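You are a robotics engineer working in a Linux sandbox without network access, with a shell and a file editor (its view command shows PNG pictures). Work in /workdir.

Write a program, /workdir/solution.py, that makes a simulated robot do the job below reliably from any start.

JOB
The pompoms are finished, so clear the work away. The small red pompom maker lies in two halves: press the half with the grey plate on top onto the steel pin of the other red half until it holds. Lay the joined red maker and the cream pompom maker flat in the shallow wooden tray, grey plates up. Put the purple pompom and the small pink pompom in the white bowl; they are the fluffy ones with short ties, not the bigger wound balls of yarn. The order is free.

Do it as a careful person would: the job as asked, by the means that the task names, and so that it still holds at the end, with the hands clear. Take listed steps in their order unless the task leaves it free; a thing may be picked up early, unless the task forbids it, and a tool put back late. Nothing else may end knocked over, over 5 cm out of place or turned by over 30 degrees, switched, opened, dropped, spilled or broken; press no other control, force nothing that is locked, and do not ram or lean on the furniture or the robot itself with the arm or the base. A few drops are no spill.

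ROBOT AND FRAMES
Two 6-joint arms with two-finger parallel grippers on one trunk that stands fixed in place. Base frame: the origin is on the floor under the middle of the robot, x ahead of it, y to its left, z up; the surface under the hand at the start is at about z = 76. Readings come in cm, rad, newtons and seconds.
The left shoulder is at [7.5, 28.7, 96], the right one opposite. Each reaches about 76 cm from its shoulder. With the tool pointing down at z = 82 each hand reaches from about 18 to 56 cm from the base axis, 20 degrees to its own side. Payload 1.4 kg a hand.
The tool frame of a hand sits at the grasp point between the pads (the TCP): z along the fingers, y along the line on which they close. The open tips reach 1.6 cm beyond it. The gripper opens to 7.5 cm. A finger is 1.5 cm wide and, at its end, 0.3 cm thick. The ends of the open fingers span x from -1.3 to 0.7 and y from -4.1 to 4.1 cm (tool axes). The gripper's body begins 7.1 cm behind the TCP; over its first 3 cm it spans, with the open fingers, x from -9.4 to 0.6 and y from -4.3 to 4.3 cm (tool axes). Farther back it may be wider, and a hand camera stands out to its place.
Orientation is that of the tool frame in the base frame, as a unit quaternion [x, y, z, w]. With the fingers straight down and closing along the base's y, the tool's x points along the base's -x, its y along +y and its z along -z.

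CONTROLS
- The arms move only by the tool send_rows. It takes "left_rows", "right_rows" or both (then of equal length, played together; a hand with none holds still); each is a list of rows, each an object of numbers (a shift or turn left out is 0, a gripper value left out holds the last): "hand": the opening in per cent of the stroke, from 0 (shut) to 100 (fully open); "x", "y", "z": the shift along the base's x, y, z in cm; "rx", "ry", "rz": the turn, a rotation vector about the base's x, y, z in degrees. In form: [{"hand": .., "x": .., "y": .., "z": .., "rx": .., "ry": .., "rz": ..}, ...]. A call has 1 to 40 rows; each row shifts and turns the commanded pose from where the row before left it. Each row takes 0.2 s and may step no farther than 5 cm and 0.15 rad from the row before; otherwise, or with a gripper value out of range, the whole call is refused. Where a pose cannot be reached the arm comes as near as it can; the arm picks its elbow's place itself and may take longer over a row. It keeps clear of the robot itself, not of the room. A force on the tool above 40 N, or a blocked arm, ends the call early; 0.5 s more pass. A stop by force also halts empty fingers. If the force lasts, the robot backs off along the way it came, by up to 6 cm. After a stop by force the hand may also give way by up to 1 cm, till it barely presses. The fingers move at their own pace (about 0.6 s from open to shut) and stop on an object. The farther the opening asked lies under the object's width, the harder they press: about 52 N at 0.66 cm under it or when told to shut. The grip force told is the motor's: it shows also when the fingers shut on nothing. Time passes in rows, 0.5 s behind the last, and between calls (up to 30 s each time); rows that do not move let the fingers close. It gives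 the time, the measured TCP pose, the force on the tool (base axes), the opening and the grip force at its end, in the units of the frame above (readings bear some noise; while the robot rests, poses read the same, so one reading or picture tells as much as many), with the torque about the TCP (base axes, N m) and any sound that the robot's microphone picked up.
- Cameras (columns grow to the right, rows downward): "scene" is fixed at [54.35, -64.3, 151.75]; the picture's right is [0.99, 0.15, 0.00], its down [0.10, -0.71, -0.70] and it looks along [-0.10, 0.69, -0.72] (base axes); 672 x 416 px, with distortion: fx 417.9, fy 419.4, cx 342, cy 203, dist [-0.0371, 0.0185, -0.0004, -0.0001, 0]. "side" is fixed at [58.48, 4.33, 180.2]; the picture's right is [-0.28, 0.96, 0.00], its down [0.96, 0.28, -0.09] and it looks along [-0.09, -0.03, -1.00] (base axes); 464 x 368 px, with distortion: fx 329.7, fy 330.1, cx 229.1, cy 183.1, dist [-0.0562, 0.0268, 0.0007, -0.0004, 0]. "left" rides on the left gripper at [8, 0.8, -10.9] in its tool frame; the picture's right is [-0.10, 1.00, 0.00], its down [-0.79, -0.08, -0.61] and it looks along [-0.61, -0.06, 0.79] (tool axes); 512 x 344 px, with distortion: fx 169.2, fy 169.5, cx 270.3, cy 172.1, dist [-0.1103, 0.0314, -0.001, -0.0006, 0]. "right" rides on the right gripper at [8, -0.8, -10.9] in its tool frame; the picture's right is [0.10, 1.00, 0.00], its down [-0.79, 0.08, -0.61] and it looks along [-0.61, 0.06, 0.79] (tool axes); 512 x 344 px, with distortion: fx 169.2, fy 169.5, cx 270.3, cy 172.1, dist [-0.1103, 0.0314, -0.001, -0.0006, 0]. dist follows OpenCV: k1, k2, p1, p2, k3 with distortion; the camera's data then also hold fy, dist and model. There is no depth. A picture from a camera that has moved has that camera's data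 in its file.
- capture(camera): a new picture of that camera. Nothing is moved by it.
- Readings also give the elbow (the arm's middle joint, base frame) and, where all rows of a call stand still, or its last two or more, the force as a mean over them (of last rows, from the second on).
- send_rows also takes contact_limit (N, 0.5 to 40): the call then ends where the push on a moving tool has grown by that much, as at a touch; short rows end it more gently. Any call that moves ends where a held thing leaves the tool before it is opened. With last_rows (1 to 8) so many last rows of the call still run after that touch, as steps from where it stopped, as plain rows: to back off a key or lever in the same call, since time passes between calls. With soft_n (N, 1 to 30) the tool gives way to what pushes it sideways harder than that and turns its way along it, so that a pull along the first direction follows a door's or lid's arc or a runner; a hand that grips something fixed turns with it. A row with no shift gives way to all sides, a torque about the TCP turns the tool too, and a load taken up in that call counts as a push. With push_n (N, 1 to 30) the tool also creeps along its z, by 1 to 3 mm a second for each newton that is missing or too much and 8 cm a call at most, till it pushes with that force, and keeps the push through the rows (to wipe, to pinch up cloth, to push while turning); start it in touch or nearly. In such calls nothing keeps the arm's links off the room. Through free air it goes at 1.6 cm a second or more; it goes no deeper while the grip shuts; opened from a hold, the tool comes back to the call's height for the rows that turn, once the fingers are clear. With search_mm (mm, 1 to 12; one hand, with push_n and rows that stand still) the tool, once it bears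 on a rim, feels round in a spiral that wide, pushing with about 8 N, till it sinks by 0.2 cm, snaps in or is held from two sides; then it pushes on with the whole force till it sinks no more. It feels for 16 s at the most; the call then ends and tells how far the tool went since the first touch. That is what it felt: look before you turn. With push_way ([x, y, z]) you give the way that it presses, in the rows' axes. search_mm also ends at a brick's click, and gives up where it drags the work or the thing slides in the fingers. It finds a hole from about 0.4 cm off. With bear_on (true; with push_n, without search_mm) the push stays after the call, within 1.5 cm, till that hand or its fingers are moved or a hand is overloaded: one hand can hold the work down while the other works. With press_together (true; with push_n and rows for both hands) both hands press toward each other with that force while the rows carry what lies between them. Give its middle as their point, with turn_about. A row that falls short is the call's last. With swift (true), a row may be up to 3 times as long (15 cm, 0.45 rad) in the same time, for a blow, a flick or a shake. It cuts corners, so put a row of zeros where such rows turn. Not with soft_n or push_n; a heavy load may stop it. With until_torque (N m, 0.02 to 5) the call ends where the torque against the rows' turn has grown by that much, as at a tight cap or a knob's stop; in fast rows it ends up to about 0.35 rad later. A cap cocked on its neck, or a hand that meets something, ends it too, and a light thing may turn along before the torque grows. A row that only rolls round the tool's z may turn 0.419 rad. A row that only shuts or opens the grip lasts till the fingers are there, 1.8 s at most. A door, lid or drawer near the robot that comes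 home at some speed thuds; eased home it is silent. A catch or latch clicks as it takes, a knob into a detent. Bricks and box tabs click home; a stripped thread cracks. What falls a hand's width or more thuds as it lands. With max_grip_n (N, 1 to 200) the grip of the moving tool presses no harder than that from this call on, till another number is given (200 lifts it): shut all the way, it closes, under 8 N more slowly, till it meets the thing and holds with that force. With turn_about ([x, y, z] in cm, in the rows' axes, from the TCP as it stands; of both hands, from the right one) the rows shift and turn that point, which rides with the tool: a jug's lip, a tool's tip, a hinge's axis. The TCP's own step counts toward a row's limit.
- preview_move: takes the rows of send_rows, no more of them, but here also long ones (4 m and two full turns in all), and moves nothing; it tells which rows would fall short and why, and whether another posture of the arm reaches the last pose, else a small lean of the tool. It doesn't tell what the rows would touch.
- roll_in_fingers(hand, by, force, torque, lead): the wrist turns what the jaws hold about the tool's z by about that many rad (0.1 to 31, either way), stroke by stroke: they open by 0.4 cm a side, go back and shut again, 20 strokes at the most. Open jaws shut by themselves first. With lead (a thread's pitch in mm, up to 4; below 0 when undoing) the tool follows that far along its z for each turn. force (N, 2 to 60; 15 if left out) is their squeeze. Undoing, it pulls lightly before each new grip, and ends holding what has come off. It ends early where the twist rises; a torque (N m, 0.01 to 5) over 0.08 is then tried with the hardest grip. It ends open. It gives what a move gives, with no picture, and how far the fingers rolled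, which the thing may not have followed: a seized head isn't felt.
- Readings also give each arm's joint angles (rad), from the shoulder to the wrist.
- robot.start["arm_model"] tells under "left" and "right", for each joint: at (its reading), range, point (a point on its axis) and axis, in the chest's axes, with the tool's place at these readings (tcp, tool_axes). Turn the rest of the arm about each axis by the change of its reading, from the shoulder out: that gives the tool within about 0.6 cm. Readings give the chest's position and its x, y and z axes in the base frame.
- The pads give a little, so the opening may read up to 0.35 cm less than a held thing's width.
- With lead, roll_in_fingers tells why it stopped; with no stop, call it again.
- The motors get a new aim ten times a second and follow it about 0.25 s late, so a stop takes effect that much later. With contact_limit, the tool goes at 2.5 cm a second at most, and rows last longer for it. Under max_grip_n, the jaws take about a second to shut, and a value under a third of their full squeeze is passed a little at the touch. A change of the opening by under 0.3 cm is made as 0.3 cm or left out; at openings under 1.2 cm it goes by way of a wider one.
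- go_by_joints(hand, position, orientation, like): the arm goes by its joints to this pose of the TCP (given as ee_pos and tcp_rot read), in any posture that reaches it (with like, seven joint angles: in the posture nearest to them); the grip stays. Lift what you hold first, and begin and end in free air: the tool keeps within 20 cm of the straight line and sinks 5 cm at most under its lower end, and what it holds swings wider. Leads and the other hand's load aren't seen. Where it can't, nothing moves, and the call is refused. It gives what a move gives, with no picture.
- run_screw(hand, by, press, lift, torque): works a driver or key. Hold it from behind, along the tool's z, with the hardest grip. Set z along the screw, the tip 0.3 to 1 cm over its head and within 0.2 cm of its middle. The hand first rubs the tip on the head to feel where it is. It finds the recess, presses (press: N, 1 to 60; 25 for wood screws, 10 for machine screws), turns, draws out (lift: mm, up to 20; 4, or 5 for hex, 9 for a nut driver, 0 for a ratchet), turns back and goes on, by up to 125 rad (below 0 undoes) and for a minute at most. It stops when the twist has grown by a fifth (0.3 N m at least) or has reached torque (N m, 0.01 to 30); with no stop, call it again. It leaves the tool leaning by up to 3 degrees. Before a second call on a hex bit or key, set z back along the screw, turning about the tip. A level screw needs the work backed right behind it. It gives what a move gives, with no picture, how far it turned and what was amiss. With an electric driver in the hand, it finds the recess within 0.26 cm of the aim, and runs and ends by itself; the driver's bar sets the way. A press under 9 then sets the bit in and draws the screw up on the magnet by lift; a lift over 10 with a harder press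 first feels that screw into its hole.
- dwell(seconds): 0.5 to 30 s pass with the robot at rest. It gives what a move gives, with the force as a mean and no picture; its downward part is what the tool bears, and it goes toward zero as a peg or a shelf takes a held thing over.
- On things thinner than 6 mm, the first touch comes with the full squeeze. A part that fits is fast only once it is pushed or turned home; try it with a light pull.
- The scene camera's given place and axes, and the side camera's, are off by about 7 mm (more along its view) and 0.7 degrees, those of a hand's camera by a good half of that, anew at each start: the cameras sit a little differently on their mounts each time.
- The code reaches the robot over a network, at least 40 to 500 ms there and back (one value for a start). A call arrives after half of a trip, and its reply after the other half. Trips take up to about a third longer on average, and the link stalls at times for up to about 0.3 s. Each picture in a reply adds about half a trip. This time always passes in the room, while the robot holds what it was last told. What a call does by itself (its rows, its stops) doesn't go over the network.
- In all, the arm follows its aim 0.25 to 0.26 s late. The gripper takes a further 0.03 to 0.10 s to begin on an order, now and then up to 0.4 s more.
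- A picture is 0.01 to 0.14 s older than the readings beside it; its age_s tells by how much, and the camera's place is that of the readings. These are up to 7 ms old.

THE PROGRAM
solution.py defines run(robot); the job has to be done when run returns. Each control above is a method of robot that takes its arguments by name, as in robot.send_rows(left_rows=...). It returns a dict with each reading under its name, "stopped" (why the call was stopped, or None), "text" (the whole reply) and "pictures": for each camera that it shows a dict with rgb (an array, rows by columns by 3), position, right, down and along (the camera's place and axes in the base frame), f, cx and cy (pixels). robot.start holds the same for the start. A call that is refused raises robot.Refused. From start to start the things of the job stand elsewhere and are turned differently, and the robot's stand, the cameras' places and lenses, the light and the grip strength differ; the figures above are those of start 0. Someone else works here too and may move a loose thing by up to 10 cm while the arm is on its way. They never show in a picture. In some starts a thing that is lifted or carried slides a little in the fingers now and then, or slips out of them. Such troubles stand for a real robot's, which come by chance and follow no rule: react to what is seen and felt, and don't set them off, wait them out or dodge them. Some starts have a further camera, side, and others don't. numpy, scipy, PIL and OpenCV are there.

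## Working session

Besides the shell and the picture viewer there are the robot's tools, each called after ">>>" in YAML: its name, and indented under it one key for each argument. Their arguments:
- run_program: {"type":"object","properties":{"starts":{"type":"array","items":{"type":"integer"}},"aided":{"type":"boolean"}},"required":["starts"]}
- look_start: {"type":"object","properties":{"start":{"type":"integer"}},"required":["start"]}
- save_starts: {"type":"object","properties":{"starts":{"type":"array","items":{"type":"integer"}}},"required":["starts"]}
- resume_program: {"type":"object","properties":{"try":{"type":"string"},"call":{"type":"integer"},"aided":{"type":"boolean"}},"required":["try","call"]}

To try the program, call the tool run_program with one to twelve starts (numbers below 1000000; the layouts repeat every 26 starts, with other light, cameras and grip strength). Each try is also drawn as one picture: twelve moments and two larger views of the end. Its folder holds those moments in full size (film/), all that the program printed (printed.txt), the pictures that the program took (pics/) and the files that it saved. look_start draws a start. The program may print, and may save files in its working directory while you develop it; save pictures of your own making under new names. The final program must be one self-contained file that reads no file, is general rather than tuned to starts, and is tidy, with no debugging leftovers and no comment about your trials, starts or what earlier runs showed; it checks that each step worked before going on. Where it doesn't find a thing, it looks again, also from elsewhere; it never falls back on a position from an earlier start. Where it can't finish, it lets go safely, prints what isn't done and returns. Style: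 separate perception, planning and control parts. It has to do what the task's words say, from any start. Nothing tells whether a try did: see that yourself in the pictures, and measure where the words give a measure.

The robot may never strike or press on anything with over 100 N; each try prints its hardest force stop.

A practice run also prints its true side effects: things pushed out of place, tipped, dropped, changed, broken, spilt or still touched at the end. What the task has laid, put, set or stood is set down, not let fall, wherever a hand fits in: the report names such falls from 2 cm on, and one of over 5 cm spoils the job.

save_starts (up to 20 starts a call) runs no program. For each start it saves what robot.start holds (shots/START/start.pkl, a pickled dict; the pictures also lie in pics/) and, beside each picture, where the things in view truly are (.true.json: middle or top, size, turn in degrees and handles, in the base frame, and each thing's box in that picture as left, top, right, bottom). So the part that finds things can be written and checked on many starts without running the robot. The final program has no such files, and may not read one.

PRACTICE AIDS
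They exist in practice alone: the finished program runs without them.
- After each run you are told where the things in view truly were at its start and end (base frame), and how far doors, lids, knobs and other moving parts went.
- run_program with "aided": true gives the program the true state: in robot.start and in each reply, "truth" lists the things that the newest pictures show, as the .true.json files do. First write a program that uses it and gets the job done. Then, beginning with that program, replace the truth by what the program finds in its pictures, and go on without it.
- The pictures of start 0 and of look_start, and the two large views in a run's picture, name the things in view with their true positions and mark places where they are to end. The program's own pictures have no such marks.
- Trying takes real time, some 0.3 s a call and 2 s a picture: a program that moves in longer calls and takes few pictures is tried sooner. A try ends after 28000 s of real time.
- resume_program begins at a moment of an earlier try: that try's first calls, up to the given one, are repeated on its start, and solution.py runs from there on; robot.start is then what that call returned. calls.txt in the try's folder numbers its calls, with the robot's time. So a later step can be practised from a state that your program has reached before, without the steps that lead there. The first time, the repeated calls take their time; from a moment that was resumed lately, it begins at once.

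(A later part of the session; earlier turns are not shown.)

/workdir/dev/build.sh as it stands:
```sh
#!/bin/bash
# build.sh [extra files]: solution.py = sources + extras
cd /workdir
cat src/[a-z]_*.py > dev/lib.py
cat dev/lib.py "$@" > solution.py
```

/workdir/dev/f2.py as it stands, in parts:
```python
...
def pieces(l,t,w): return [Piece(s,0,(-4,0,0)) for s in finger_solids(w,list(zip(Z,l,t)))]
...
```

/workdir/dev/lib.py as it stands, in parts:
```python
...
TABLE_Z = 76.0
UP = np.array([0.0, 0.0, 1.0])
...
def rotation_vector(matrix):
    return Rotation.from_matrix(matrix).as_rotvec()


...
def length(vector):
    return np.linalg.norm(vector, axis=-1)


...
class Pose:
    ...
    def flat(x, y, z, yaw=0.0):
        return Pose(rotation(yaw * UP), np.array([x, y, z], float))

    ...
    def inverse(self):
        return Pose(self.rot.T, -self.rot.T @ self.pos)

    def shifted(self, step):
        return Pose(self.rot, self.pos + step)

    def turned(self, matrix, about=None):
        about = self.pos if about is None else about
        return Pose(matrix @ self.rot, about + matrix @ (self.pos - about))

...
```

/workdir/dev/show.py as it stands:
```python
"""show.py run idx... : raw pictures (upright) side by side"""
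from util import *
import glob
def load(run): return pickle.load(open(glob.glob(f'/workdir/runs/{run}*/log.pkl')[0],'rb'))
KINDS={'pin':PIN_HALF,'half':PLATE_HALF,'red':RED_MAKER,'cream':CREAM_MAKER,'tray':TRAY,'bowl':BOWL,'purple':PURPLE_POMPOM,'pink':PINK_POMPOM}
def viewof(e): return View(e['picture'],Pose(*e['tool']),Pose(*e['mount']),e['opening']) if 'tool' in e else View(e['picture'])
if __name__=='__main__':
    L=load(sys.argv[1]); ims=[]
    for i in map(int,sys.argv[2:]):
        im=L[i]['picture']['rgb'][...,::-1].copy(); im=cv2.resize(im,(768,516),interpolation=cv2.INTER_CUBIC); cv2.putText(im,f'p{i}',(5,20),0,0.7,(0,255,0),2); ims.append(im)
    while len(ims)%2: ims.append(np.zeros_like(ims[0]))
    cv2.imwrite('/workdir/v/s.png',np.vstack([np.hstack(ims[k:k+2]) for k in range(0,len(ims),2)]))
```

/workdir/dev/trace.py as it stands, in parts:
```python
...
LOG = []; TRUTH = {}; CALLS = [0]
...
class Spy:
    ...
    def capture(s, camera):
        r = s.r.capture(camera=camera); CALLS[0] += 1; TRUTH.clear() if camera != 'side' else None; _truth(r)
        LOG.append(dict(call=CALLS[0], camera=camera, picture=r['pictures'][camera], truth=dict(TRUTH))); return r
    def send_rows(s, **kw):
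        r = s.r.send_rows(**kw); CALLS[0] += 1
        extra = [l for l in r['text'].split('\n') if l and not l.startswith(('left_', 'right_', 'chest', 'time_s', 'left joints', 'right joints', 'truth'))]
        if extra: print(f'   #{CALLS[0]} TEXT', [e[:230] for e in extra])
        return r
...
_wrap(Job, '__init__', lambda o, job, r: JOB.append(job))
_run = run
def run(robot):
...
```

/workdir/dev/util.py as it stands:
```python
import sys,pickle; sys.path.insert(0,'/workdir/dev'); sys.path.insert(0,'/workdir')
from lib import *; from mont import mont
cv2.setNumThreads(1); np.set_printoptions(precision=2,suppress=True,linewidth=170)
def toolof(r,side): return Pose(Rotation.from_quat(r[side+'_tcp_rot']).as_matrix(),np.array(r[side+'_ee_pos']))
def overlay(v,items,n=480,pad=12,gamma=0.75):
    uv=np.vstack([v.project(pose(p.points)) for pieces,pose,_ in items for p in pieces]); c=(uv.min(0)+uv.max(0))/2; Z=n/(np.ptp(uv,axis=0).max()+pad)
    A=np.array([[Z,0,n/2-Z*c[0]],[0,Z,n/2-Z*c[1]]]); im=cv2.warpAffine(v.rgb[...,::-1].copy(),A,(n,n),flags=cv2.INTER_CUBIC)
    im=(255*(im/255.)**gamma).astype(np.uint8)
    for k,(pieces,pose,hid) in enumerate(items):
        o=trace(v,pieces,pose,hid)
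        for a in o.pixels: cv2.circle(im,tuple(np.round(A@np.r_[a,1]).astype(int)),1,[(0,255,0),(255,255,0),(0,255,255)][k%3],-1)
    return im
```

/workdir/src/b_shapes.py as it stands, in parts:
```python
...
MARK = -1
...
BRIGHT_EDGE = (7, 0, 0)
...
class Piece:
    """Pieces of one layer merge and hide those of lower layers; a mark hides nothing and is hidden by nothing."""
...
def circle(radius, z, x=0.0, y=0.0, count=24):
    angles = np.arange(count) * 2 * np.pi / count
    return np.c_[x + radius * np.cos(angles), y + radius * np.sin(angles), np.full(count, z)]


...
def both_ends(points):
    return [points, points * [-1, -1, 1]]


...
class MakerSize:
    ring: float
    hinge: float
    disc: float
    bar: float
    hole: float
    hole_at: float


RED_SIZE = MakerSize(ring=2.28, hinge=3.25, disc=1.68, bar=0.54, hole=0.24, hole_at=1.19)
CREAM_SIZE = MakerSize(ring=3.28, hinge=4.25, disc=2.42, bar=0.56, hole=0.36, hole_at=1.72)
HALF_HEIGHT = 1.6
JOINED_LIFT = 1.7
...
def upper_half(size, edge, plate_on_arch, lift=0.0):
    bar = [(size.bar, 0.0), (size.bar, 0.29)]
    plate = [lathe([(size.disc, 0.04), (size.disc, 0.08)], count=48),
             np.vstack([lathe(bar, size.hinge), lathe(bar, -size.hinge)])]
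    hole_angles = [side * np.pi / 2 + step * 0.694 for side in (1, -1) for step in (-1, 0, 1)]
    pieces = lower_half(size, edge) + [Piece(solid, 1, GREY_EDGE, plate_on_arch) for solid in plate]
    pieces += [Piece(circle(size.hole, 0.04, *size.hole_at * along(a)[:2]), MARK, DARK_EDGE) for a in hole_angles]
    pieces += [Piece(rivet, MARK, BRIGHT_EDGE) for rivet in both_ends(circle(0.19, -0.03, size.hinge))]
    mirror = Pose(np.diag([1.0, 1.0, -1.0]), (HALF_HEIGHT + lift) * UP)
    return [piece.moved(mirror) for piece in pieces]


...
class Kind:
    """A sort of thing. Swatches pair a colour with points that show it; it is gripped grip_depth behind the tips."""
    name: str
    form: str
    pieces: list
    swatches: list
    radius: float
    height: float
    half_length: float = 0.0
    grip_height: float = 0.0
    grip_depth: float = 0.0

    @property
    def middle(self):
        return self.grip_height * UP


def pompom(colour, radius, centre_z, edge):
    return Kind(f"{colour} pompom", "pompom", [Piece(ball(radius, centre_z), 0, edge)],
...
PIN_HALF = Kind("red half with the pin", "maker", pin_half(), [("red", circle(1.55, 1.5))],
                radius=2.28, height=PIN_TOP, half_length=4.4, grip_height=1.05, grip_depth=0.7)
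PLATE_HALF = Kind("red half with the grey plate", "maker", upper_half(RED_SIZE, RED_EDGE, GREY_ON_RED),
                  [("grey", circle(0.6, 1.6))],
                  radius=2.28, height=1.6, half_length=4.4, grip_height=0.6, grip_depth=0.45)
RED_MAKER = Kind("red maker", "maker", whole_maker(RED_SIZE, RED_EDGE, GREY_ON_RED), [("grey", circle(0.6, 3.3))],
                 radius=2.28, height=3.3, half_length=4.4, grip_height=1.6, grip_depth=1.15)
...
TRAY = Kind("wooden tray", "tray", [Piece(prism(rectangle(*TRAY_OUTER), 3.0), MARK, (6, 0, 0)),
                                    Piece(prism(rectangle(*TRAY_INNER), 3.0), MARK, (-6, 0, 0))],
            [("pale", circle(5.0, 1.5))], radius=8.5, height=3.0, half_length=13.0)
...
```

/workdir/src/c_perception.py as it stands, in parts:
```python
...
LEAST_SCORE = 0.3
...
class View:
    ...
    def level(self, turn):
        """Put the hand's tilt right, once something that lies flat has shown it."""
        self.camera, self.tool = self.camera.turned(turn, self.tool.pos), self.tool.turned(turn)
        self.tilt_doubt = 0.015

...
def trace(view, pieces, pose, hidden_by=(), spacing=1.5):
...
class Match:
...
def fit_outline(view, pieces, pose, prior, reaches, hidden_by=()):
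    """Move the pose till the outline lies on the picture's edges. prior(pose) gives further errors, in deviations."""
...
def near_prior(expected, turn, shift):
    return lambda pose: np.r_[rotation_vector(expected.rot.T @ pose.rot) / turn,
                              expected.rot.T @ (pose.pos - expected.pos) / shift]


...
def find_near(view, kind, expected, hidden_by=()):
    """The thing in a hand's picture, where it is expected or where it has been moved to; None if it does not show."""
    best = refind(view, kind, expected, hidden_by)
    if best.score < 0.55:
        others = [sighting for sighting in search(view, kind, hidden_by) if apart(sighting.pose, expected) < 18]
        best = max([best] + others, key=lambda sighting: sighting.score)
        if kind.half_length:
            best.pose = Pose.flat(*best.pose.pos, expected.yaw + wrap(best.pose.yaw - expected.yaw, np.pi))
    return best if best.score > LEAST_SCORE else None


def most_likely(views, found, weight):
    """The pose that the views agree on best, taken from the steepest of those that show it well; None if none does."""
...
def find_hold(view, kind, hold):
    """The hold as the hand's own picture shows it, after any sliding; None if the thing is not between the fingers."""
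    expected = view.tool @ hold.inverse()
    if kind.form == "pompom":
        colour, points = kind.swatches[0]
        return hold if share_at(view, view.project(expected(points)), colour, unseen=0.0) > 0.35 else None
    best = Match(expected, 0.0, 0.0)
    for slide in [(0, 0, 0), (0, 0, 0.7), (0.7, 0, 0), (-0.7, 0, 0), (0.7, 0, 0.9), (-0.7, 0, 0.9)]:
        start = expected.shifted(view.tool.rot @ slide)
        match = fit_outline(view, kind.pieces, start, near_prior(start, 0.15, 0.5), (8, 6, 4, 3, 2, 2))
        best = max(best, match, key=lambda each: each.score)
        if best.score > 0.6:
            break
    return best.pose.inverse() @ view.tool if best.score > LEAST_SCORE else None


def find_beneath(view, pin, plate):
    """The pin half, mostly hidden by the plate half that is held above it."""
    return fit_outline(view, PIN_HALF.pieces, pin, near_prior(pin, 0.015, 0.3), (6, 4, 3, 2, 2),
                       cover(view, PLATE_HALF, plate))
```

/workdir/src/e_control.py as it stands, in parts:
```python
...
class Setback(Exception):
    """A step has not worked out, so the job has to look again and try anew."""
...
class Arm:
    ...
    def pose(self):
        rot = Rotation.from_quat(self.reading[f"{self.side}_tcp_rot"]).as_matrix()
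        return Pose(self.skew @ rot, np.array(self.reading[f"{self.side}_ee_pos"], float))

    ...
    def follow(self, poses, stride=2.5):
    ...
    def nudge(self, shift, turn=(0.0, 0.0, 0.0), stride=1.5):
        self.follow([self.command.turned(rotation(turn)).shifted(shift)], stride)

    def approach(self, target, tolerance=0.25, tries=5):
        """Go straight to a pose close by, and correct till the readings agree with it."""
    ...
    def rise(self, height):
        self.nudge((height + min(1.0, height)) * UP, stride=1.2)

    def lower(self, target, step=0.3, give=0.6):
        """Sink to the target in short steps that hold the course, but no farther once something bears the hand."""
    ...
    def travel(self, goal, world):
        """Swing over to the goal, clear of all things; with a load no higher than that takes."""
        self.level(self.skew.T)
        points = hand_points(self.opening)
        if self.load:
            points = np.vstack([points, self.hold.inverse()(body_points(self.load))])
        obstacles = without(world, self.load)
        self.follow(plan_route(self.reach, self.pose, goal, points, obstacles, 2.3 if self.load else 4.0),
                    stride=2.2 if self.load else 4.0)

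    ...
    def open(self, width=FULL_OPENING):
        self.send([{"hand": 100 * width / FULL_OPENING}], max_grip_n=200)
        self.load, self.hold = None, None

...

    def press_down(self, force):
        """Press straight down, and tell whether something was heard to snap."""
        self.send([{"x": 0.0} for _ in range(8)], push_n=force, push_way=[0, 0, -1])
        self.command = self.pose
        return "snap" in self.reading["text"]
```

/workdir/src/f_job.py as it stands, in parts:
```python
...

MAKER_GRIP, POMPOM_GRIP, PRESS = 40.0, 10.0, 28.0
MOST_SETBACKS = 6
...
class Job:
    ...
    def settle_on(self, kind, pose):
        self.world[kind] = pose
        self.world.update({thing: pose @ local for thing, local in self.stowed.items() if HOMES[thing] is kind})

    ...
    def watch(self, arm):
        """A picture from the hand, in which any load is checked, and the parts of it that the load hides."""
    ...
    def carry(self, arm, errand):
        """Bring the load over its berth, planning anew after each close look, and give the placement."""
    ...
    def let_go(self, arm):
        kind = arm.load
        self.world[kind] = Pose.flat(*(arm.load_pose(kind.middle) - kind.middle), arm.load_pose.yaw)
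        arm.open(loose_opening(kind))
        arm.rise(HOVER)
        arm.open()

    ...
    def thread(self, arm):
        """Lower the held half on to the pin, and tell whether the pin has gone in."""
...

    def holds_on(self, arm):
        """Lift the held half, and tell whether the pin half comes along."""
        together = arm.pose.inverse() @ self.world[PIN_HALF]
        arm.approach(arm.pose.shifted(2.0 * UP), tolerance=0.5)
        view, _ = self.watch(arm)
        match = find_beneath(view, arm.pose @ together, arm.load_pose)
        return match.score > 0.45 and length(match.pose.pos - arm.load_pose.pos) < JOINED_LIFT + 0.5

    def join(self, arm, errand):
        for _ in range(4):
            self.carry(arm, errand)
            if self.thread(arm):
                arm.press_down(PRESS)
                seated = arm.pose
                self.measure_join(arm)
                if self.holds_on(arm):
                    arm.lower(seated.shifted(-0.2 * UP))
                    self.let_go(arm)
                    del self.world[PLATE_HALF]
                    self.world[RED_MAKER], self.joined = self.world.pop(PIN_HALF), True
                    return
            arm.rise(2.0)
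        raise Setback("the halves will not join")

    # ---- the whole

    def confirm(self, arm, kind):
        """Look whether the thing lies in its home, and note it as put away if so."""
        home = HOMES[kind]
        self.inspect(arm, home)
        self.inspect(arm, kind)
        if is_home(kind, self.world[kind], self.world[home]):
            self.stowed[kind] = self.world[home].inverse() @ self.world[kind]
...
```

View /workdir/v/a.png

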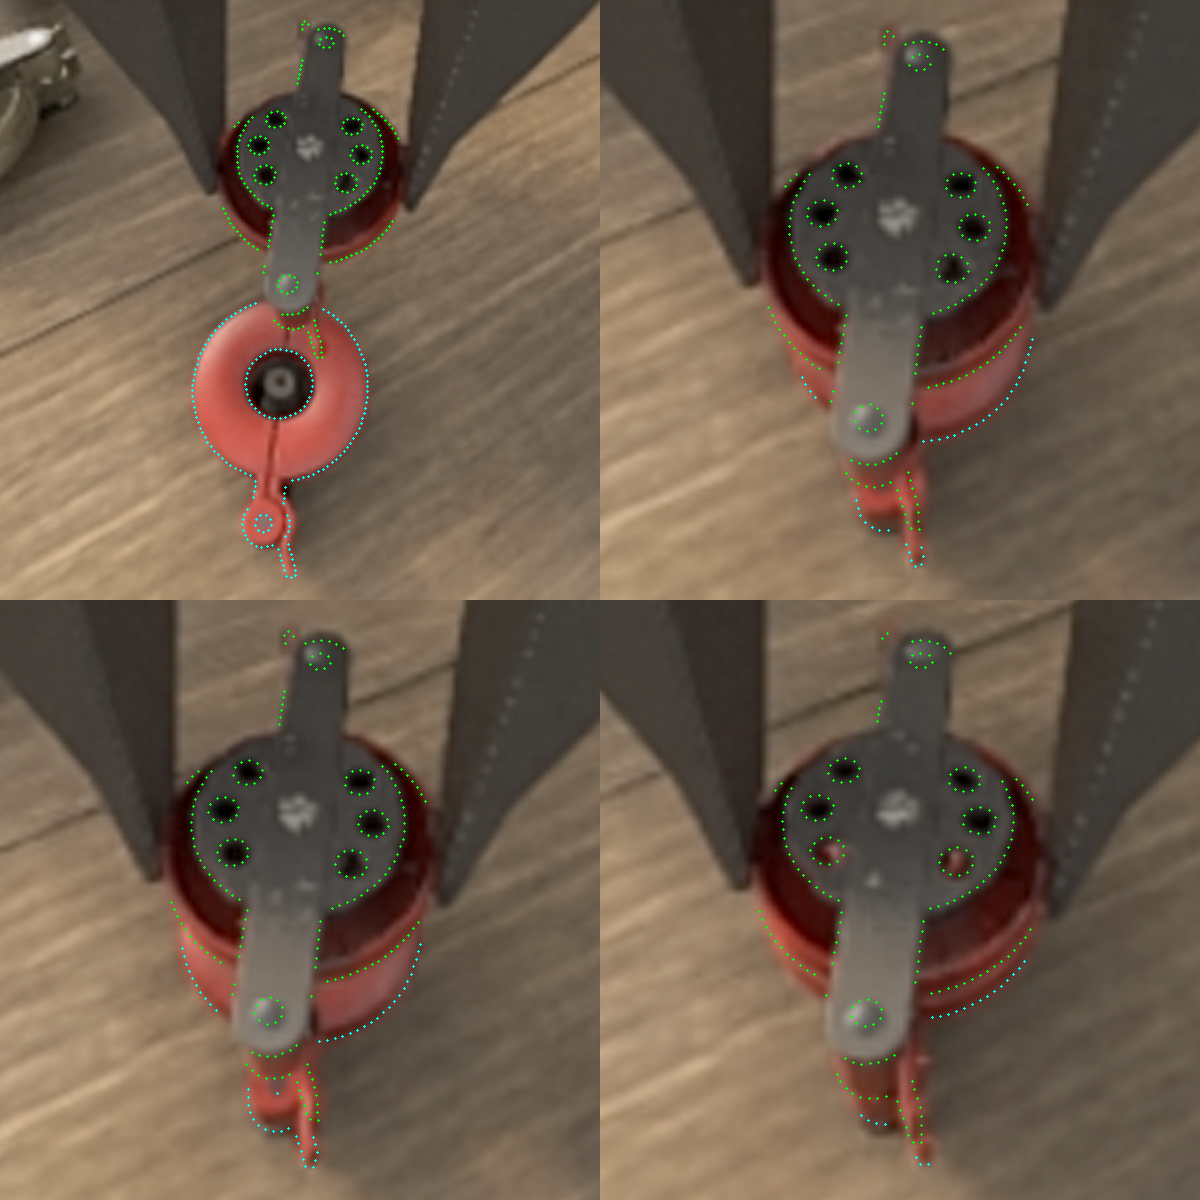

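```bash
cd /workdir && python3 - <<'E'
import re
def sub(path, old, new, count=1):
    s=open(path).read(); assert old in s, (path, old[:60]); open(path,'w').write(s.replace(old,new,count))
# ---- shapes
sub('src/b_shapes.py','''    hole_at: float


RED_SIZE = MakerSize(ring=2.28, hinge=3.25, disc=1.68, bar=0.54, hole=0.24, hole_at=1.19)
CREAM_SIZE = MakerSize(ring=3.28, hinge=4.25, disc=2.42, bar=0.56, hole=0.36, hole_at=1.72)''','''    hole_at: float
    logo: float


RED_SIZE = MakerSize(ring=2.28, hinge=3.25, disc=1.68, bar=0.54, hole=0.24, hole_at=1.19, logo=0.27)
CREAM_SIZE = MakerSize(ring=3.28, hinge=4.25, disc=2.42, bar=0.56, hole=0.36, hole_at=1.72, logo=0.38)''')
sub('src/b_shapes.py','''    pieces += [Piece(rivet, MARK, BRIGHT_EDGE) for rivet in both_ends(circle(0.19, -0.03, size.hinge))]
''','''    pieces.append(Piece(circle(size.logo, 0.0), MARK, BRIGHT_EDGE))
''')
# ---- perception
sub('src/c_perception.py','''    best = Match(expected, 0.0, 0.0)
    for slide in [(0, 0, 0), (0, 0, 0.7), (0.7, 0, 0), (-0.7, 0, 0), (0.7, 0, 0.9), (-0.7, 0, 0.9)]:
        start = expected.shifted(view.tool.rot @ slide)
        match = fit_outline(view, kind.pieces, start, near_prior(start, 0.15, 0.5), (8, 6, 4, 3, 2, 2))
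        best = max(best, match, key=lambda each: each.score)
        if best.score > 0.6:
            break
    return best.pose.inverse() @ view.tool if best.score > LEAST_SCORE else None
''','''    best = fit_outline(view, kind.pieces, expected, None, ())
    starts = [((0, 0, 0), (3, 2, 2))] + [((x, 0, z), (7, 5, 3, 2, 2)) for z in (0, 0.8) for x in (0, 0.7, -0.7)]
    for slide, reaches in starts:
        start = expected.shifted(view.tool.rot @ slide)
        match = fit_outline(view, kind.pieces, start, near_prior(start, 0.08, 0.4), reaches)
        if match.score > best.score + 0.06:
            best = match
        if best.score > 0.65:
            break
    return best.pose.inverse() @ view.tool if best.score > LEAST_SCORE else None
''')
sub('src/c_perception.py','''    return best if best.score > LEAST_SCORE else None


def most''','''    return best if best.score > (0.45 if kind.form == "maker" else LEAST_SCORE) else None


def most''')
# ---- control
sub('src/e_control.py','''        self.level(self.skew.T)
''','''        self.command, self.skew = self.command.turned(self.skew.T), np.eye(3)
''')
s=open('src/e_control.py').read()
s=s[:s.index('    def press_down')]+'''    def press_down(self, most):
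        """Press harder step by step, on the spot, till something snaps; then ease off. Tell whether it snapped."""
        eased, spot, snapped = self.command, self.pose, False
        while not snapped and self.force[2] < most and self.pose.pos[2] - self.command.pos[2] < 10:
            turn = rotation_vector(spot.rot @ self.pose.rot.T)
            self.nudge(np.r_[0.7 * (spot.pos - self.pose.pos)[:2], -0.5], 0.7 * turn)
            snapped = "snap" in self.reading["text"]
        self.follow([eased.shifted((self.pose.pos[2] - spot.pos[2]) * UP)], stride=1.0)
        return snapped
'''
s=s.replace('''    @property
    def load_pose''','''    @property
    def force(self):
        return np.array(self.reading[f"{self.side}_contact_force"], float)

    @property
    def load_pose''')
open('src/e_control.py','w').write(s)
# ---- job
s=open('src/f_job.py').read()
a=s.index('    def holds_on'); b=s.index('    # ---- the whole')
s=s[:a]+'''    def holds_on(self, arm):
        """Lift the held half, and tell whether the pin half has left the table with it."""
        arm.approach(arm.pose.shifted(2.0 * UP), tolerance=0.4)
        view, _ = self.watch(arm)
        match = find_beneath(view, self.world[PIN_HALF], arm.load_pose)
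        return match.score < 0.45 or length(match.pose.pos - arm.load_pose.pos) < JOINED_LIFT + 0.6

    def join(self, arm, errand):
        for _ in range(4):
            self.carry(arm, errand)
            if self.thread(arm):
                arm.press_down(PRESS)
                seated = arm.pose
                if self.holds_on(arm):
                    arm.lower(seated.shifted(-0.2 * UP))
                    self.let_go(arm)
                    del self.world[PLATE_HALF]
                    self.world[RED_MAKER], self.joined = self.world.pop(PIN_HALF), True
                    return
            arm.rise(2.0)
        raise Setback("the halves will not join")

'''+s[b:]
s=s.replace('MAKER_GRIP, POMPOM_GRIP, PRESS = 40.0, 10.0, 28.0','MAKER_GRIP, POMPOM_GRIP, PRESS = 40.0, 10.0, 32.0')
open('src/f_job.py','w').write(s)
# ---- trace
sub('dev/trace.py',"'truth'))]","'truth', 'stops so far'))]")
sub('dev/trace.py',"_run = run",'''_inspect = Job.inspect
def _ins(job, arm, kind):
    if kind is TRAY and CHEAT:
        for c in job.cameras[::-1]: job.robot.capture(camera=c); LOG[-1].update(readings={s: a.reading for s, a in job.arms.items()})
        t = TRUTH.get('tray'); view, hidden = job.watch(arm); t = TRUTH.get('tray') or t
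        find_near(view, kind, job.world[kind], hidden)
        if t: job.settle_on(TRAY, Pose.flat(*t['centre'][:2], TABLE_Z, np.radians(t['yaw'])))
    else: _inspect(job, arm, kind)
CHEAT = True
Job.inspect = _ins
_run = run''')
E
dev/build.sh dev/trace.py; python3 - <<'E'
import json
T=json.load(open('/workdir/shots/3/pics/000_scene.true.json'))
T=T if isinstance(T,list) else T.get('things',T)
for t in T: print({k:v for k,v in t.items() if k not in('corners','box')})
E
```

```text
{'name': 'pompom maker', 'centre': [43.0, -10.3, 76.8], 'size': [7.6, 3.3, 1.6], 'yaw': 144.0, 'tilt': 0, 'foot_top_z': [76.0, 77.6]}
{'name': 'wooden tray', 'top': [32.8, 19.9, 76.3], 'size': [24.4, 15.4], 'yaw': -49.0}
{'name': 'pompom', 'centre': [65.9, -10.2, 78.6], 'top_z': 81.6}
{'name': 'bowl', 'top': [68.4, -27.8, 76.8], 'size': [5.4, 5.4], 'yaw': 179.0}
{'name': 'pompom', 'centre': [53.3, 10.0, 78.0], 'top_z': 80.0}
{'name': 'wooden tray', 'centre': [32.8, 19.9, 77.5], 'size': [26.0, 17.0, 3.0], 'yaw': -49.0, 'tilt': 0, 'foot_top_z': [76.0, 79.0]}
{'name': 'pompom maker half', 'centre': [41.0, -22.0, 76.8], 'size': [7.6, 3.3, 1.6], 'yaw': -90.0, 'tilt': 0, 'foot_top_z': [76.0, 77.6]}
{'name': 'red second lower arch', 'centre': [42.9, -11.1, 77.1], 'handles': [[40.9, -11.3, 77.1]], 'moves': 'turns', 'axis': [0.0, 0.0, 1.0], 'pivot': [45.6, -12.2, 77.1], 'now': 0.0, 'shut_open': [0.0, 180.0]}
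{'name': 'red first upper arch', 'centre': [40.3, -22.4, 76.5], 'handles': [[39.0, -20.9, 76.5]], 'moves': 'turns', 'axis': [0.0, 0.0, 1.0], 'pivot': [41.0, -25.3, 76.5], 'now': 0.0, 'shut_open': [0.0, 180.0]}
{'name': 'red first lower arch', 'centre': [43.1, -9.6, 77.1], 'handles': [[45.1, -9.4, 77.1]], 'moves': 'turns', 'axis': [0.0, 0.0, 1.0], 'pivot': [40.4, -8.4, 77.1], 'now': 0.0, 'shut_open': [0.0, 180.0]}
{'name': 'red second upper arch', 'centre': [41.7, -21.7, 76.5], 'handles': [[43.0, -23.2, 76.5]], 'moves': 'turns', 'axis': [0.0, 0.0, 1.0], 'pivot': [41.0, -18.8, 76.5], 'now': 0.0, 'shut_open': [0.0, 180.0]}
{'name': 'cream first upper arch', 'centre': [55.9, -4.3, 78.1], 'handles': [[54.1, -2.4, 78.1]], 'moves': 'turns', 'axis': [0.0, 0.0, 1.0], 'pivot': [57.0, -8.3, 78.1], 'now': 0.0, 'shut_open': [0.0, 180.0]}
{'name': 'pompom maker half', 'centre': [57.0, -4.0, 78.5], 'size': [9.6, 4.8, 1.6], 'yaw': -90.0, 'tilt': 0, 'foot_top_z': [77.7, 79.3]}
{'name': 'cream first lower arch', 'centre': [55.9, -4.3, 77.2], 'handles': [[54.1, -2.4, 77.1]], 'moves': 'turns', 'axis': [0.0, 0.0, 1.0], 'pivot': [57.0, -8.3, 77.1], 'now': 0.0, 'shut_open': [0.0, 180.0]}
{'name': 'cream second upper arch', 'centre': [58.1, -3.7, 78.1], 'handles': [[59.9, -5.7, 78.1]], 'moves': 'turns', 'axis': [0.0, 0.0, 1.0], 'pivot': [57.0, 0.2, 78.1], 'now': 0.0, 'shut_open': [0.0, 180.0]}
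{'name': 'cream second lower arch', 'centre': [58.1, -3.7, 77.2], 'handles': [[59.9, -5.7, 77.1]], 'moves': 'turns', 'axis': [0.0, 0.0, 1.0], 'pivot': [57.0, 0.2, 77.1], 'now': 0.0, 'shut_open': [0.0, 180.0]}
```

>>> run_program:
  starts: [3]
  aided: true

```text
start 3: the program ran to its end; ended at 865 s after 516 calls; force stops 1, the hardest at 40 N; side effects: none; picture: runs/009_start3/film.png
truly, at the start (base frame, cm): pompom maker middle [43.0, -10.3, 76.8], turned 144.0 degrees; wooden tray top [32.8, 19.9, 76.3], turned -49.0 degrees; pompom middle [65.9, -10.2, 78.6]; bowl top [68.4, -27.8, 76.8], turned 179.0 degrees; pompom middle [53.3, 10.0, 78.0]; wooden tray middle [32.8, 19.9, 77.5], turned -49.0 degrees; pompom maker half middle [41.0, -22.0, 76.8], turned -90.0 degrees; red second lower arch middle [42.9, -11.1, 77.1], turned to 0.0 degrees (shut 0.0, open 180.0); red first upper arch middle [40.3, -22.4, 76.5], turned to 0.0 degrees (shut 0.0, open 180.0); red first lower arch middle [43.1, -9.6, 77.1], turned to 0.0 degrees (shut 0.0, open 180.0); red second upper arch middle [41.7, -21.7, 76.5], turned to 0.0 degrees (shut 0.0, open 180.0); cream first upper arch middle [55.9, -4.3, 78.1], turned to 0.0 degrees (shut 0.0, open 180.0); pompom maker half middle [57.0, -4.0, 78.5], turned -90.0 degrees; cream first lower arch middle [55.9, -4.3, 77.2], turned to 0.0 degrees (shut 0.0, open 180.0); cream second upper arch middle [58.1, -3.7, 78.1], turned to 0.0 degrees (shut 0.0, open 180.0); cream second lower arch middle [58.1, -3.7, 77.2], turned to 0.0 degrees (shut 0.0, open 180.0)
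truly, at the end (base frame, cm): pompom maker middle [42.0, -21.2, 76.8], turned -165.0 degrees; wooden tray top [32.8, 19.9, 76.3], turned -49.0 degrees; pompom middle [38.9, -9.7, 78.8]; bowl top [68.4, -27.8, 76.8], turned 179.0 degrees; pompom middle [70.1, -28.1, 78.7]; wooden tray middle [32.8, 19.9, 77.5], turned -49.0 degrees; pompom maker half middle [42.0, -21.2, 78.5], turned 14.0 degrees; red first upper arch middle [42.5, -21.8, 78.2], turned to 0.0 degrees (shut 0.0, open 180.0); red second upper arch middle [41.5, -20.7, 78.2], turned to 0.0 degrees (shut 0.0, open 180.0); red second lower arch middle [42.5, -21.8, 77.1], turned to 0.0 degrees (shut 0.0, open 180.0); red first lower arch middle [41.5, -20.7, 77.1], turned to 0.0 degrees (shut 0.0, open 180.0); orange first upper arch middle [54.9, 40.4, 78.1], turned to 0.0 degrees (shut 0.0, open 180.0); orange first lower arch middle [54.9, 40.4, 77.2], turned to 0.0 degrees (shut 0.0, open 180.0); comb middle [52.5, 58.0, 76.2], turned -82.0 degrees; pompom maker half middle [56.5, 40.5, 78.5], turned -98.0 degrees; cream first upper arch middle [36.3, 14.8, 78.5], turned to 0.0 degrees (shut 0.0, open 180.0)
truly, parts that move: red second lower arch turns from 0 (shut) to 180 (open) degrees: 0 at the start, 0 to 0.4 on the way, 0 at the end; red first upper arch turns from 0 (shut) to 180 (open) degrees: 0 at the start, 0 to 0 on the way, 0 at the end; red first lower arch turns from 0 (shut) to 180 (open) degrees: 0 at the start, 0 to 0 on the way, 0 at the end; red second upper arch turns from 0 (shut) to 180 (open) degrees: 0 at the start, 0 to 0 on the way, 0 at the end; cream first upper arch turns from 0 (shut) to 180 (open) degrees: 0 at the start, 0 to 0 on the way, 0 at the end; cream first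 lower arch turns from 0 (shut) to 180 (open) degrees: 0 at the start, 0 to 0 on the way, 0 at the end; cream second upper arch turns from 0 (shut) to 180 (open) degrees: 0 at the start, 0 to 0 on the way, 0 at the end; cream second lower arch turns from 0 (shut) to 180 (open) degrees: 0 at the start, 0 to 0 on the way, 0 at the end
NONE
Trying again: the white bowl is not where it was seen.
   #444 p111 hold purple [0.87 0.02 1.72] d [0. 0. 0.] turn [0. 0. 0.]
   #446 p112 hold purple [0.87 0.02 1.72] d [0. 0. 0.] turn [0. 0. 0.]
   #446 place [39. -9. 76.] cost 1.1 lean 0
   #448 p113 hold purple [0.87 0.02 1.72] d [0. 0. 0.] turn [0. 0. 0.]
   #454 lowered, off [0.02 0.06 0.01]
#462 SURVEY tray:[32.9 20.5]e0.6 bowl:[ 68.8 -27.2]e0.7 half:[ 41.5 -21.5]e0.6 pin:[ 41.8 -20.9]e0.4 purple:[38.8 -9.4]e0.3 pink:[53.3 10.4]e0.4
ERRAND pink ('pink', 'direct')
   #465 p116 see pink 0.56 [52.85 10.32 77.08] d [-0.42 -0.05  1.08] tilt [-1.   0.3] err [-0.45  0.32]
   #465 grasp right lean 41 az 45
   #470 p117 see pink 0.43 [52.79 10.52 76.97] d [-0.06  0.21 -0.1 ] tilt [0.5 0.3] err [-0.51  0.52]
   #473 p118 see pink 0.35 [53.07 10.82 76.74] d [ 0.28  0.3  -0.24] tilt [ 0.3 -0.5] err [-0.23  0.82]
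   #480 lowered, off [ 0.    0.06 -0.08]
   #481 shut w 0.95 F 8.2
   #483 p119 hold pink [ 0.84 -0.13  1.48] d [0. 0. 0.] turn [0. 0. 0.]
   #485 p120 hold pink [ 0.84 -0.13  1.48] d [0. 0. 0.] turn [0. 0. 0.]
   #485 p120 see bowl 0.72 [ 68.84 -27.73  76.62] d [ 0.08 -0.5   0.62] tilt [0.2 1.5] err [0.44 0.07]
   #485 place [ 70.04 -27.73  78.02] cost 7.2 lean 46
   #490 p121 hold pink NONE
Trying again: the pink pompom is not in the hand.
   #491 p122 hold pink NONE
#498 SURVEY tray:[32.9 20.5]e0.6 bowl:[ 68.8 -27.2]e0.7 half:[ 41.5 -21.5]e0.6 pin:[ 41.8 -20.8] purple:[38.8 -9.3]e0.4 pink:[ 70.3 -27.6]e0.6
ERRAND pink None
Trying again: the pink pompom is out of reach.
#502 SURVEY tray:[32.9 20.5]e0.6 bowl:[ 68.8 -27.2]e0.7 half:[ 41.5 -21.5]e0.6 pin:[ 41.8 -20.9] purple:[38.8 -9.4]e0.3 pink:[ 70.4 -27.5]e0.6
ERRAND pink None
Trying again: the pink pompom is out of reach.
#506 SURVEY tray:[32.9 20.5]e0.6 bowl:[ 68.8 -27.2]e0.7 half:[ 41.5 -21.5]e0.6 pin:MISSING purple:[38.8 -9.4]e0.4 pink:[ 70.4 -27.5]e0.6
ERRAND pink None
Trying again: the pink pompom is out of reach.
#510 SURVEY tray:[32.9 20.5]e0.6 bowl:[ 68.8 -27.2]e0.7 half:[ 41.5 -21.5]e0.6 pin:MISSING purple:[38.7 -9.3]e0.4 pink:[ 70.3 -27.5]e0.6
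ERRAND pink None
Trying again: the pink pompom is out of reach.
#514 SURVEY tray:[32.9 20.5]e0.6 bowl:[ 68.8 -27.2]e0.7 half:[ 41.5 -21.5]e0.6 pin:MISSING purple:[38.9 -9.4]e0.3 pink:[ 70.4 -27.5]e0.7
ERRAND pink None
Trying again: the pink pompom is out of reach.
Not done: ['red half with the grey plate', 'red half with the pin', 'purple pompom', 'pink pompom']
calls 516 pictures 133 time 863.5
```

```bash
cd /workdir && sed -n 1,75p runs/009_start3/printed.txt | cut -c1-190
```

```text
#4 SURVEY tray:[32.9 20.5]e0.6 bowl:[ 68.8 -27.2]e0.7 half:[ 40.8 -21.7]e0.4 pin:[ 42.8 -10. ]e0.4 cream:[56.9 -3.7] purple:[ 65.7 -10. ]e0.3 pink:[53.3 10.4]e0.4
ERRAND half ('half', 'direct')
   #7 p2 see half 0.83 [ 41.2  -22.18  76.06] d [ 0.43 -0.46  0.06] tilt [-3.1  0.3] err [ 0.2  -0.18]
   #7 grasp right lean 0 az -89
   #10 p3 see half 0.87 [ 41.01 -22.21  75.89] d [-0.19 -0.03 -0.17] tilt [-1.3  2. ] err [ 0.01 -0.21]
   #12 p4 see half 0.86 [ 41.08 -22.11  75.83] d [ 0.07  0.09 -0.06] tilt [ 1.  -1.2] err [ 0.08 -0.11]
   #21 lowered, off [0.21 0.01 0.03]
   #22 shut w 4.51 F 36.2
   #24 p5 hold half [-0.07  0.01  1.85] d [ 0.17 -0.    0.07] turn [-0.3 -3.5  1.2]
   #26 p6 hold half [-0.07  0.01  1.85] d [-0.  0.  0.] turn [-0.  0.  0.]
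   #26 p6 see pin 0.89 [43.09 -9.83 76.12] d [0.16 0.8  0.82] tilt [ 0.7 -0.9] err [0.09 0.47]
   #26 place [43.09 -9.83 77.82] cost 0.6 lean 4
   #37 p7 hold half [-0.07  0.01  1.85] d [ 0. -0.  0.] turn [ 0. -0. -0.]
   #37 p7 beneath 0.83 rel [ 0.35 -0.35  3.01] tilt 0.2 toolz 81.06 true [ 0.5 -0.3  3.4]
   #41 p8 hold half [-0.07  0.01  1.85] d [ 0. -0. -0.] turn [-0.  0.  0.]
   #41 p8 beneath 0.75 rel [-0.02 -0.15  2.88] tilt 0.2 toolz 80.98 true [ 0.1 -0.1  3.3]
   #52 p9 hold half [-0.07  0.01  1.85] d [ 0.  0. -0.] turn [-0.  0. -0.]
   #52 p9 beneath 0.76 rel [0.09 0.14 3.06] tilt 0.1 toolz 81.16 true [0.2 0.2 3.5]
   #62 p10 hold half [-0.07  0.01  1.85] d [ 0.  0. -0.] turn [-0.  0.  0.]
   #62 p10 beneath 0.75 rel [-0.06  0.05  3.02] tilt 0.2 toolz 81.15 true [0.1 0.1 3.4]
   #84 lowered, off [0.06 0.07 0.37]
   #85 p11 hold half [-0.07  0.01  1.85] d [ 0. -0.  0.] turn [-0. -0.  0.]
   #85 p11 beneath 0.56 rel [0.01 0.05 1.28] tilt 1.9 toolz 79.40 true [-0.1  0.   1.8]
   #92 TEXT ['heard: snap']
   #93 pressed snap=True z 79.26
   #97 p12 hold half [-0.07  0.01  1.85] d [-0. -0.  0.] turn [-0. -0.  0.]
   #97 p12 beneath 0.65 rel [-0.47  0.16  2.64] tilt 1.8 toolz 80.94 true [0.  0.  1.7]
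   #100 p13 hold half [-0.07  0.01  1.85] d [-0.  0.  0.] turn [ 0.  0. -0.]
   #100 p13 see pin NONE
Trying again: the red half with the pin is not where it was seen.
   #101 p14 hold half [-0.07  0.01  1.85] d [-0.  0.  0.] turn [ 0.  0. -0.]
   #103 p15 hold half [-0.1   0.01  1.84] d [-0.03 -0.   -0.01] turn [-0.2  2.1  0.3]
   #103 place [33. -3. 76.] cost 1.0 lean 2
   #111 p16 hold half [-0.1   0.01  1.84] d [ 0. -0. -0.] turn [ 0. -0. -0.]
   #118 lowered, off [-0.03  0.03  1.7 ]
#126 SURVEY tray:[32.9 20.5]e0.6 bowl:[ 68.8 -27.2]e0.7 half:[32.5 -3.8] pin:[34.  -2.8]e1.3 cream:[56.9 -3.7] purple:[ 65.7 -10. ]e0.2 pink:[53.3 10.4]e0.4
ERRAND half ('half', 'direct')
   #129 p19 see half 0.71 [33.35 -3.1  77.66] d [0.85 0.67 1.66] tilt [-1.1 -2.4] err [0.15 0.7 ]
   #129 grasp right lean 0 az 25
   #132 p20 see half 0.85 [33.28 -3.16 77.67] d [-0.07 -0.06  0.02] tilt [ 1.  -0.7] err [0.08 0.64]
   #134 p21 see half 0.84 [33.17 -3.13 77.63] d [-0.11  0.03 -0.04] tilt [0.4 0.2] err [-0.03  0.67]
   #138 lowered, off [-0.12 -0.05 -0.08]
   #139 shut w 4.51 F 39.0
   #141 p22 hold half [-0.   -0.    1.69] d [ 0.15 -0.07  0.01] turn [-0.   0.2  0.1]
   #143 p23 hold half [-0.   -0.    1.69] d [0. 0. 0.] turn [0. 0. 0.]
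   #143 p23 see pin NONE
Trying again: the red half with the pin is not where it was seen.
   #144 p24 hold half [-0.   -0.    1.69] d [ 0. -0.  0.] turn [ 0.  0. -0.]
   #146 p25 hold half [-0.   -0.    1.69] d [ 0. -0.  0.] turn [-0. -0. -0.]
   #146 place [ 39. -12.  76.] cost 0.6 lean 0
   #154 p26 hold half [-0.08 -0.    1.74] d [-0.07  0.    0.05] turn [-0.1  2.3  0.1]
   #161 lowered, off [0.13 0.   1.62]
#169 SURVEY tray:[32.9 20.5]e0.6 bowl:[ 68.8 -27.2]e0.7 half:[ 38.6 -12.6]e0.6 pin:[ 38.9 -12. ] cream:[56.9 -3.7] purple:[ 65.7 -10. ]e0.2 pink:[53.3 10.4]e0.4
ERRAND half ('half', 'direct')
   #172 p29 see half 0.76 [ 39.5  -11.7   77.44] d [0.92 0.86 1.44] tilt [ 0.4 -1.7] err [0.3 0.7]
   #172 grasp right lean 0 az 29
   #175 p30 see half 0.83 [ 39.29 -11.96  77.58] d [-0.21 -0.26  0.14] tilt [ 0.8 -1.7] err [0.09 0.44]
   #177 p31 see half 0.82 [ 39.15 -11.99  77.56] d [-0.14 -0.03 -0.02] tilt [-0.   0.2] err [-0.05  0.41]
   #183 lowered, off [0.02 0.   0.  ]
   #184 shut w 4.51 F 39.8
   #186 p32 hold half [-0.22 -0.    1.71] d [-0.02  0.03  0.1 ] turn [ 0.5 -0.9  0.2]
   #188 p33 hold half [-0.22 -0.    1.71] d [ 0. -0. -0.] turn [-0. -0.  0.]
   #188 p33 see pin NONE
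Trying again: the red half with the pin is not where it was seen.
   #189 p34 hold half [-0.22 -0.    1.71] d [-0.  0. -0.] turn [ 0. -0.  0.]
   #191 p35 hold half [-0.22 -0.    1.71] d [-0.  0.  0.] turn [ 0. -0.  0.]
   #191 place [ 42. -21.  76.] cost 0.5 lean 1
   #198 p36 hold half [-0.23  0.01  1.72] d [-0.01  0.01  0.01] turn [-0.4  2.9 -0.2]
   #205 lowered, off [0.15 0.07 1.53]
#213 SURVEY tray:[32.9 20.5]e0.6 bowl:[ 68.8 -27.2]e0.7 half:[ 41.7 -21.6]e0.7 pin:[ 41.9 -20.8] cream:[56.9 -3.7] purple:[ 65.7 -10. ]e0.3 pink:[53.3 10.4]e0.4
ERRAND half ('half', 'direct')
   #216 p39 see half 0.76 [ 42.54 -20.86  77.29] d [0.88 0.73 1.29] tilt [ 0.  -1.1] err [0.34 0.34]
   #216 grasp right lean 0 az 14
   #218 p40 see half 0.78 [ 42.31 -20.87  77.43] d [-0.23 -0.01  0.14] tilt [ 1.2 -1.4] err [0.11 0.33]
   #220 p41 see half 0.80 [ 42.25 -20.9   77.47] d [-0.06 -0.02  0.04] tilt [ 0.4 -0.5] err [0.05 0.3 ]
```

```bash
cd /workdir && grep -n "ERRAND" runs/009_start3/printed.txt | head -20 | cut -c1-60; awk '/ERRAND cream/{f=1} f' runs/009_start3/printed.txt | head -62 | cut -c1-190
```

```text
2:ERRAND half ('half', 'direct')
37:ERRAND half ('half', 'direct')
54:ERRAND half ('half', 'direct')
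71:ERRAND half ('half', 'direct')
89:ERRAND half ('half', 'direct')
114:ERRAND cream ('cream', 'direct')
130:ERRAND purple ('purple', 'direct')
137:ERRAND purple ('purple', 'direct')
144:ERRAND purple ('purple', 'direct')
151:ERRAND purple ('purple', 'direct')
158:ERRAND purple ('purple', 'direct')
165:ERRAND purple ('purple', 'direct')
182:ERRAND pink ('pink', 'direct')
197:ERRAND pink None
200:ERRAND pink None
203:ERRAND pink None
206:ERRAND pink None
209:ERRAND pink None
ERRAND cream ('cream', 'direct')
   #315 p67 see cream 0.70 [56.94 -3.08 76.39] d [0.02 0.58 0.39] tilt [1.2 1.5] err [-0.06  0.92]
   #315 grasp right lean 35 az 70
   #317 p68 see cream 0.70 [56.98 -3.16 76.3 ] d [ 0.04 -0.08 -0.08] tilt [-1.7 -0.1] err [-0.02  0.84]
   #319 p69 see cream 0.71 [57.08 -3.38 76.32] d [ 0.11 -0.23  0.01] tilt [ 0.6 -0.4] err [0.08 0.62]
   #322 lowered, off [-0.17 -0.05  0.01]
   #323 shut w 6.53 F 40.6
   #325 p70 hold cream [ 0.33 -0.04  2.  ] d [-0.05  0.06  0.07] turn [ 0.1 -0.6 -0.5]
   #329 p73 hold cream [ 0.33 -0.04  2.  ] d [-0. -0.  0.] turn [0. 0. 0.]
   #329 p73 see tray NONE
   #329 place [36.74 15.37 76.3 ] cost 1.2 lean 34
   #335 p74 hold cream [ 0.33 -0.04  2.  ] d [-0. -0.  0.] turn [-0.  0. -0.]
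   #341 lowered, off [0.16 0.28 1.09]
   #347 p77 see tray NONE
   #348 p78 see cream 0.66 [37.16 14.99 76.92] d [ 0.26 -0.66 -0.2 ] tilt [-1.2  0.5] err [0.06 0.99]
#351 SURVEY tray:[32.9 20.5]e0.6 bowl:[ 68.8 -27.2]e0.7 half:[ 41.5 -21.5]e0.6 pin:[ 41.8 -20.8]e0.4 purple:[ 65.7 -10. ]e0.2 pink:[53.3 10.4]e0.4
ERRAND purple ('purple', 'direct')
   #354 p81 see purple 0.58 [65.63 -9.64 76.89] d [-0.1   0.4   0.89] tilt [-0.   0.8] err [-0.27  0.56]
   #354 grasp right lean 41 az 15
   #357 p82 see purple 0.43 [65.96 -9.48 76.76] d [ 0.33  0.16 -0.13] tilt [ 0.4 -0.5] err [0.06 0.72]
   #360 p83 see purple NONE
Trying again: the purple pompom is not where it was seen.
#367 SURVEY tray:[32.9 20.5]e0.6 bowl:[ 68.8 -27.2]e0.7 half:[ 41.5 -21.5]e0.6 pin:MISSING purple:[ 65.8 -10. ]e0.2 pink:[53.3 10.4]e0.4
ERRAND purple ('purple', 'direct')
   #370 p86 see purple 0.59 [65.86 -9.62 76.78] d [0.07 0.38 0.78] tilt [ 0.3 -0.1] err [-0.04  0.58]
   #370 grasp right lean 41 az 15
   #372 p87 see purple 0.46 [65.95 -9.5  76.67] d [ 0.1   0.12 -0.11] tilt [-0.6 -0.2] err [0.05 0.7 ]
   #374 p88 see purple NONE
Trying again: the purple pompom is not where it was seen.
#381 SURVEY tray:[32.9 20.5]e0.6 bowl:[ 68.8 -27.2]e0.7 half:[ 41.5 -21.6]e0.6 pin:MISSING purple:[ 65.8 -10.1]e0.2 pink:[53.3 10.4]e0.4
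ERRAND purple ('purple', 'direct')
   #384 p91 see purple 0.58 [65.89 -9.67 76.85] d [0.09 0.39 0.85] tilt [-0.3 -0.4] err [-0.01  0.53]
   #384 grasp right lean 41 az 15
   #387 p92 see purple 0.45 [65.91 -9.39 76.74] d [ 0.02  0.28 -0.11] tilt [ 1.  -0.4] err [0.01 0.81]
   #390 p93 see purple NONE
Trying again: the purple pompom is not where it was seen.
#397 SURVEY tray:[32.9 20.5]e0.6 bowl:[ 68.8 -27.2]e0.7 half:[ 41.5 -21.5]e0.6 pin:[ 41.8 -20.9] purple:[ 65.8 -10. ]e0.2 pink:[53.3 10.4]e0.4
ERRAND purple ('purple', 'direct')
   #400 p96 see purple 0.61 [65.76 -9.58 76.84] d [-0.04  0.4   0.84] tilt [0.3 0.2] err [-0.14  0.62]
   #400 grasp right lean 41 az 15
   #402 p97 see purple 0.47 [65.93 -9.4  76.74] d [ 0.16  0.18 -0.1 ] tilt [0.8 0.5] err [0.03 0.8 ]
   #404 p98 see purple NONE
Trying again: the purple pompom is not where it was seen.
#411 SURVEY tray:[32.9 20.5]e0.6 bowl:[ 68.8 -27.2]e0.7 half:[ 41.5 -21.6]e0.6 pin:[ 41.8 -20.8] purple:[ 65.8 -10. ]e0.2 pink:[53.3 10.4]e0.4
ERRAND purple ('purple', 'direct')
   #414 p101 see purple 0.62 [65.84 -9.57 76.99] d [0.04 0.47 0.99] tilt [ 0.3 -0.4] err [-0.06  0.63]
   #414 grasp right lean 41 az 15
   #417 p102 see purple 0.44 [65.94 -9.39 76.69] d [ 0.09  0.17 -0.3 ] tilt [0.1 0.1] err [0.04 0.81]
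   #419 p103 see purple NONE
Trying again: the purple pompom is not where it was seen.
#426 SURVEY tray:[32.9 20.5]e0.6 bowl:[ 68.8 -27.2]e0.7 half:[ 41.6 -21.5]e0.6 pin:MISSING purple:[ 65.8 -10. ]e0.2 pink:[53.3 10.4]e0.4
ERRAND purple ('purple', 'direct')
   #429 p106 see purple 0.60 [65.7  -9.62 76.89] d [-0.08  0.37  0.89] tilt [ 0.4 -0.1] err [-0.2   0.58]
   #429 grasp right lean 41 az 15
   #431 p107 see purple 0.43 [66.03 -9.37 76.66] d [ 0.32  0.25 -0.22] tilt [0.3 0.3] err [0.13 0.83]
   #433 p108 see purple 0.33 [66.06 -9.48 76.53] d [ 0.03 -0.11 -0.14] tilt [ 1.  -0.4] err [0.16 0.72]
   #438 lowered, off [-0.02  0.05 -0.05]
   #439 shut w 1.85 F 6.6
   #441 p109 hold purple [0.87 0.02 1.72] d [0. 0. 0.] turn [0. 0. 0.]
   #443 p110 hold purple [0.87 0.02 1.72] d [0. 0. 0.] turn [0. 0. 0.]
   #443 p110 see bowl NONE
Trying again: the white bowl is not where it was seen.
```

```bash
cd /workdir/dev && python3 show.py 009 108 109 110 118 120 121 && grep -n "^48[0-9]\|^49[0-3]" ../runs/009_start3/moves.txt | cut -c1-200; grep -n "stopped" ../runs/009_start3/printed.txt | cut -c1-250
```

```text
361:480 r 1  pos [52.7  10.5  78.41] lag [0.3  0.1  0.26] [ 0.3 -0.6  0.4] F [-1.9, -1.6, 2.4] w 7.5 0.0 t 791.2
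362:481 r 3 {'max_grip_n': 10.0} pos [52.74 10.66 78.4 ] lag [0.34 0.26 0.25] [ 0.7 -0.8  0.4] F [-4.4, -4.3, 2.8] w 0.95 8.2 t 797.0
363:482 r 3  pos [52.12 10.08 78.92] lag [-0.28 -0.32 -2.23] [-0.9  1.   0.5] F [-1.7, 0.0, -3.3] w 0.95 7.6 t 798.5
364:484 r 26  pos [ 69.58 -26.9   85.69] lag [-0.06  0.2  -1.05] [-0.3  0.7  1. ] F [7.4, 0.7, 0.8] w 0.95 8.2 t 805.3
365:486 r 1  pos [ 69.58 -27.47  84.94] lag [-0.2   0.34 -1.8 ] [-0.5  1.5  1. ] F [15.0, 1.4, -1.4] w 0.95 7.7 t 807.2
366:487 r 1  pos [ 69.66 -27.64  85.28] lag [-0.22  0.26 -1.98] [-0.5  1.6  0.9] F [9.3, 0.3, -1.5] w 0.95 8.1 t 808.3
367:488 r 4  pos [ 70.2  -27.62  82.93] lag [0.26 0.25 0.29] [-0.5 -0.8  0.7] F [-6.4, 0.4, 1.2] w 0.95 7.9 t 809.9
368:489 r 2  pos [ 69.7  -27.64  80.89] lag [ 0.09  0.22 -0.16] [-0.4 -0.3  0.7] F [-10.1, -0.5, 1.5] w 0.95 7.4 t 811.2
369:492 r 1 {'max_grip_n': 200} pos [ 69.72 -27.59  80.94] lag [ 0.11  0.27 -0.11] [-0.4 -0.3  0.7] F [1.2, -0.1, 1.2] w 2.48 0.7 t 818.5
370:493 r 8  pos [ 69.48 -27.71  87.97] lag [-0.13  0.15 -2.08] [-0.3  1.1  0.4] F [-2.2, -0.3, -2.8] w 2.48 0.7 t 821.0
87:   #247 TEXT ['stopped in row 1 (right hand): the force on the tool passed its limit at 40 N (the readings are from after the stop); the commanded pose is now the measured one']
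```

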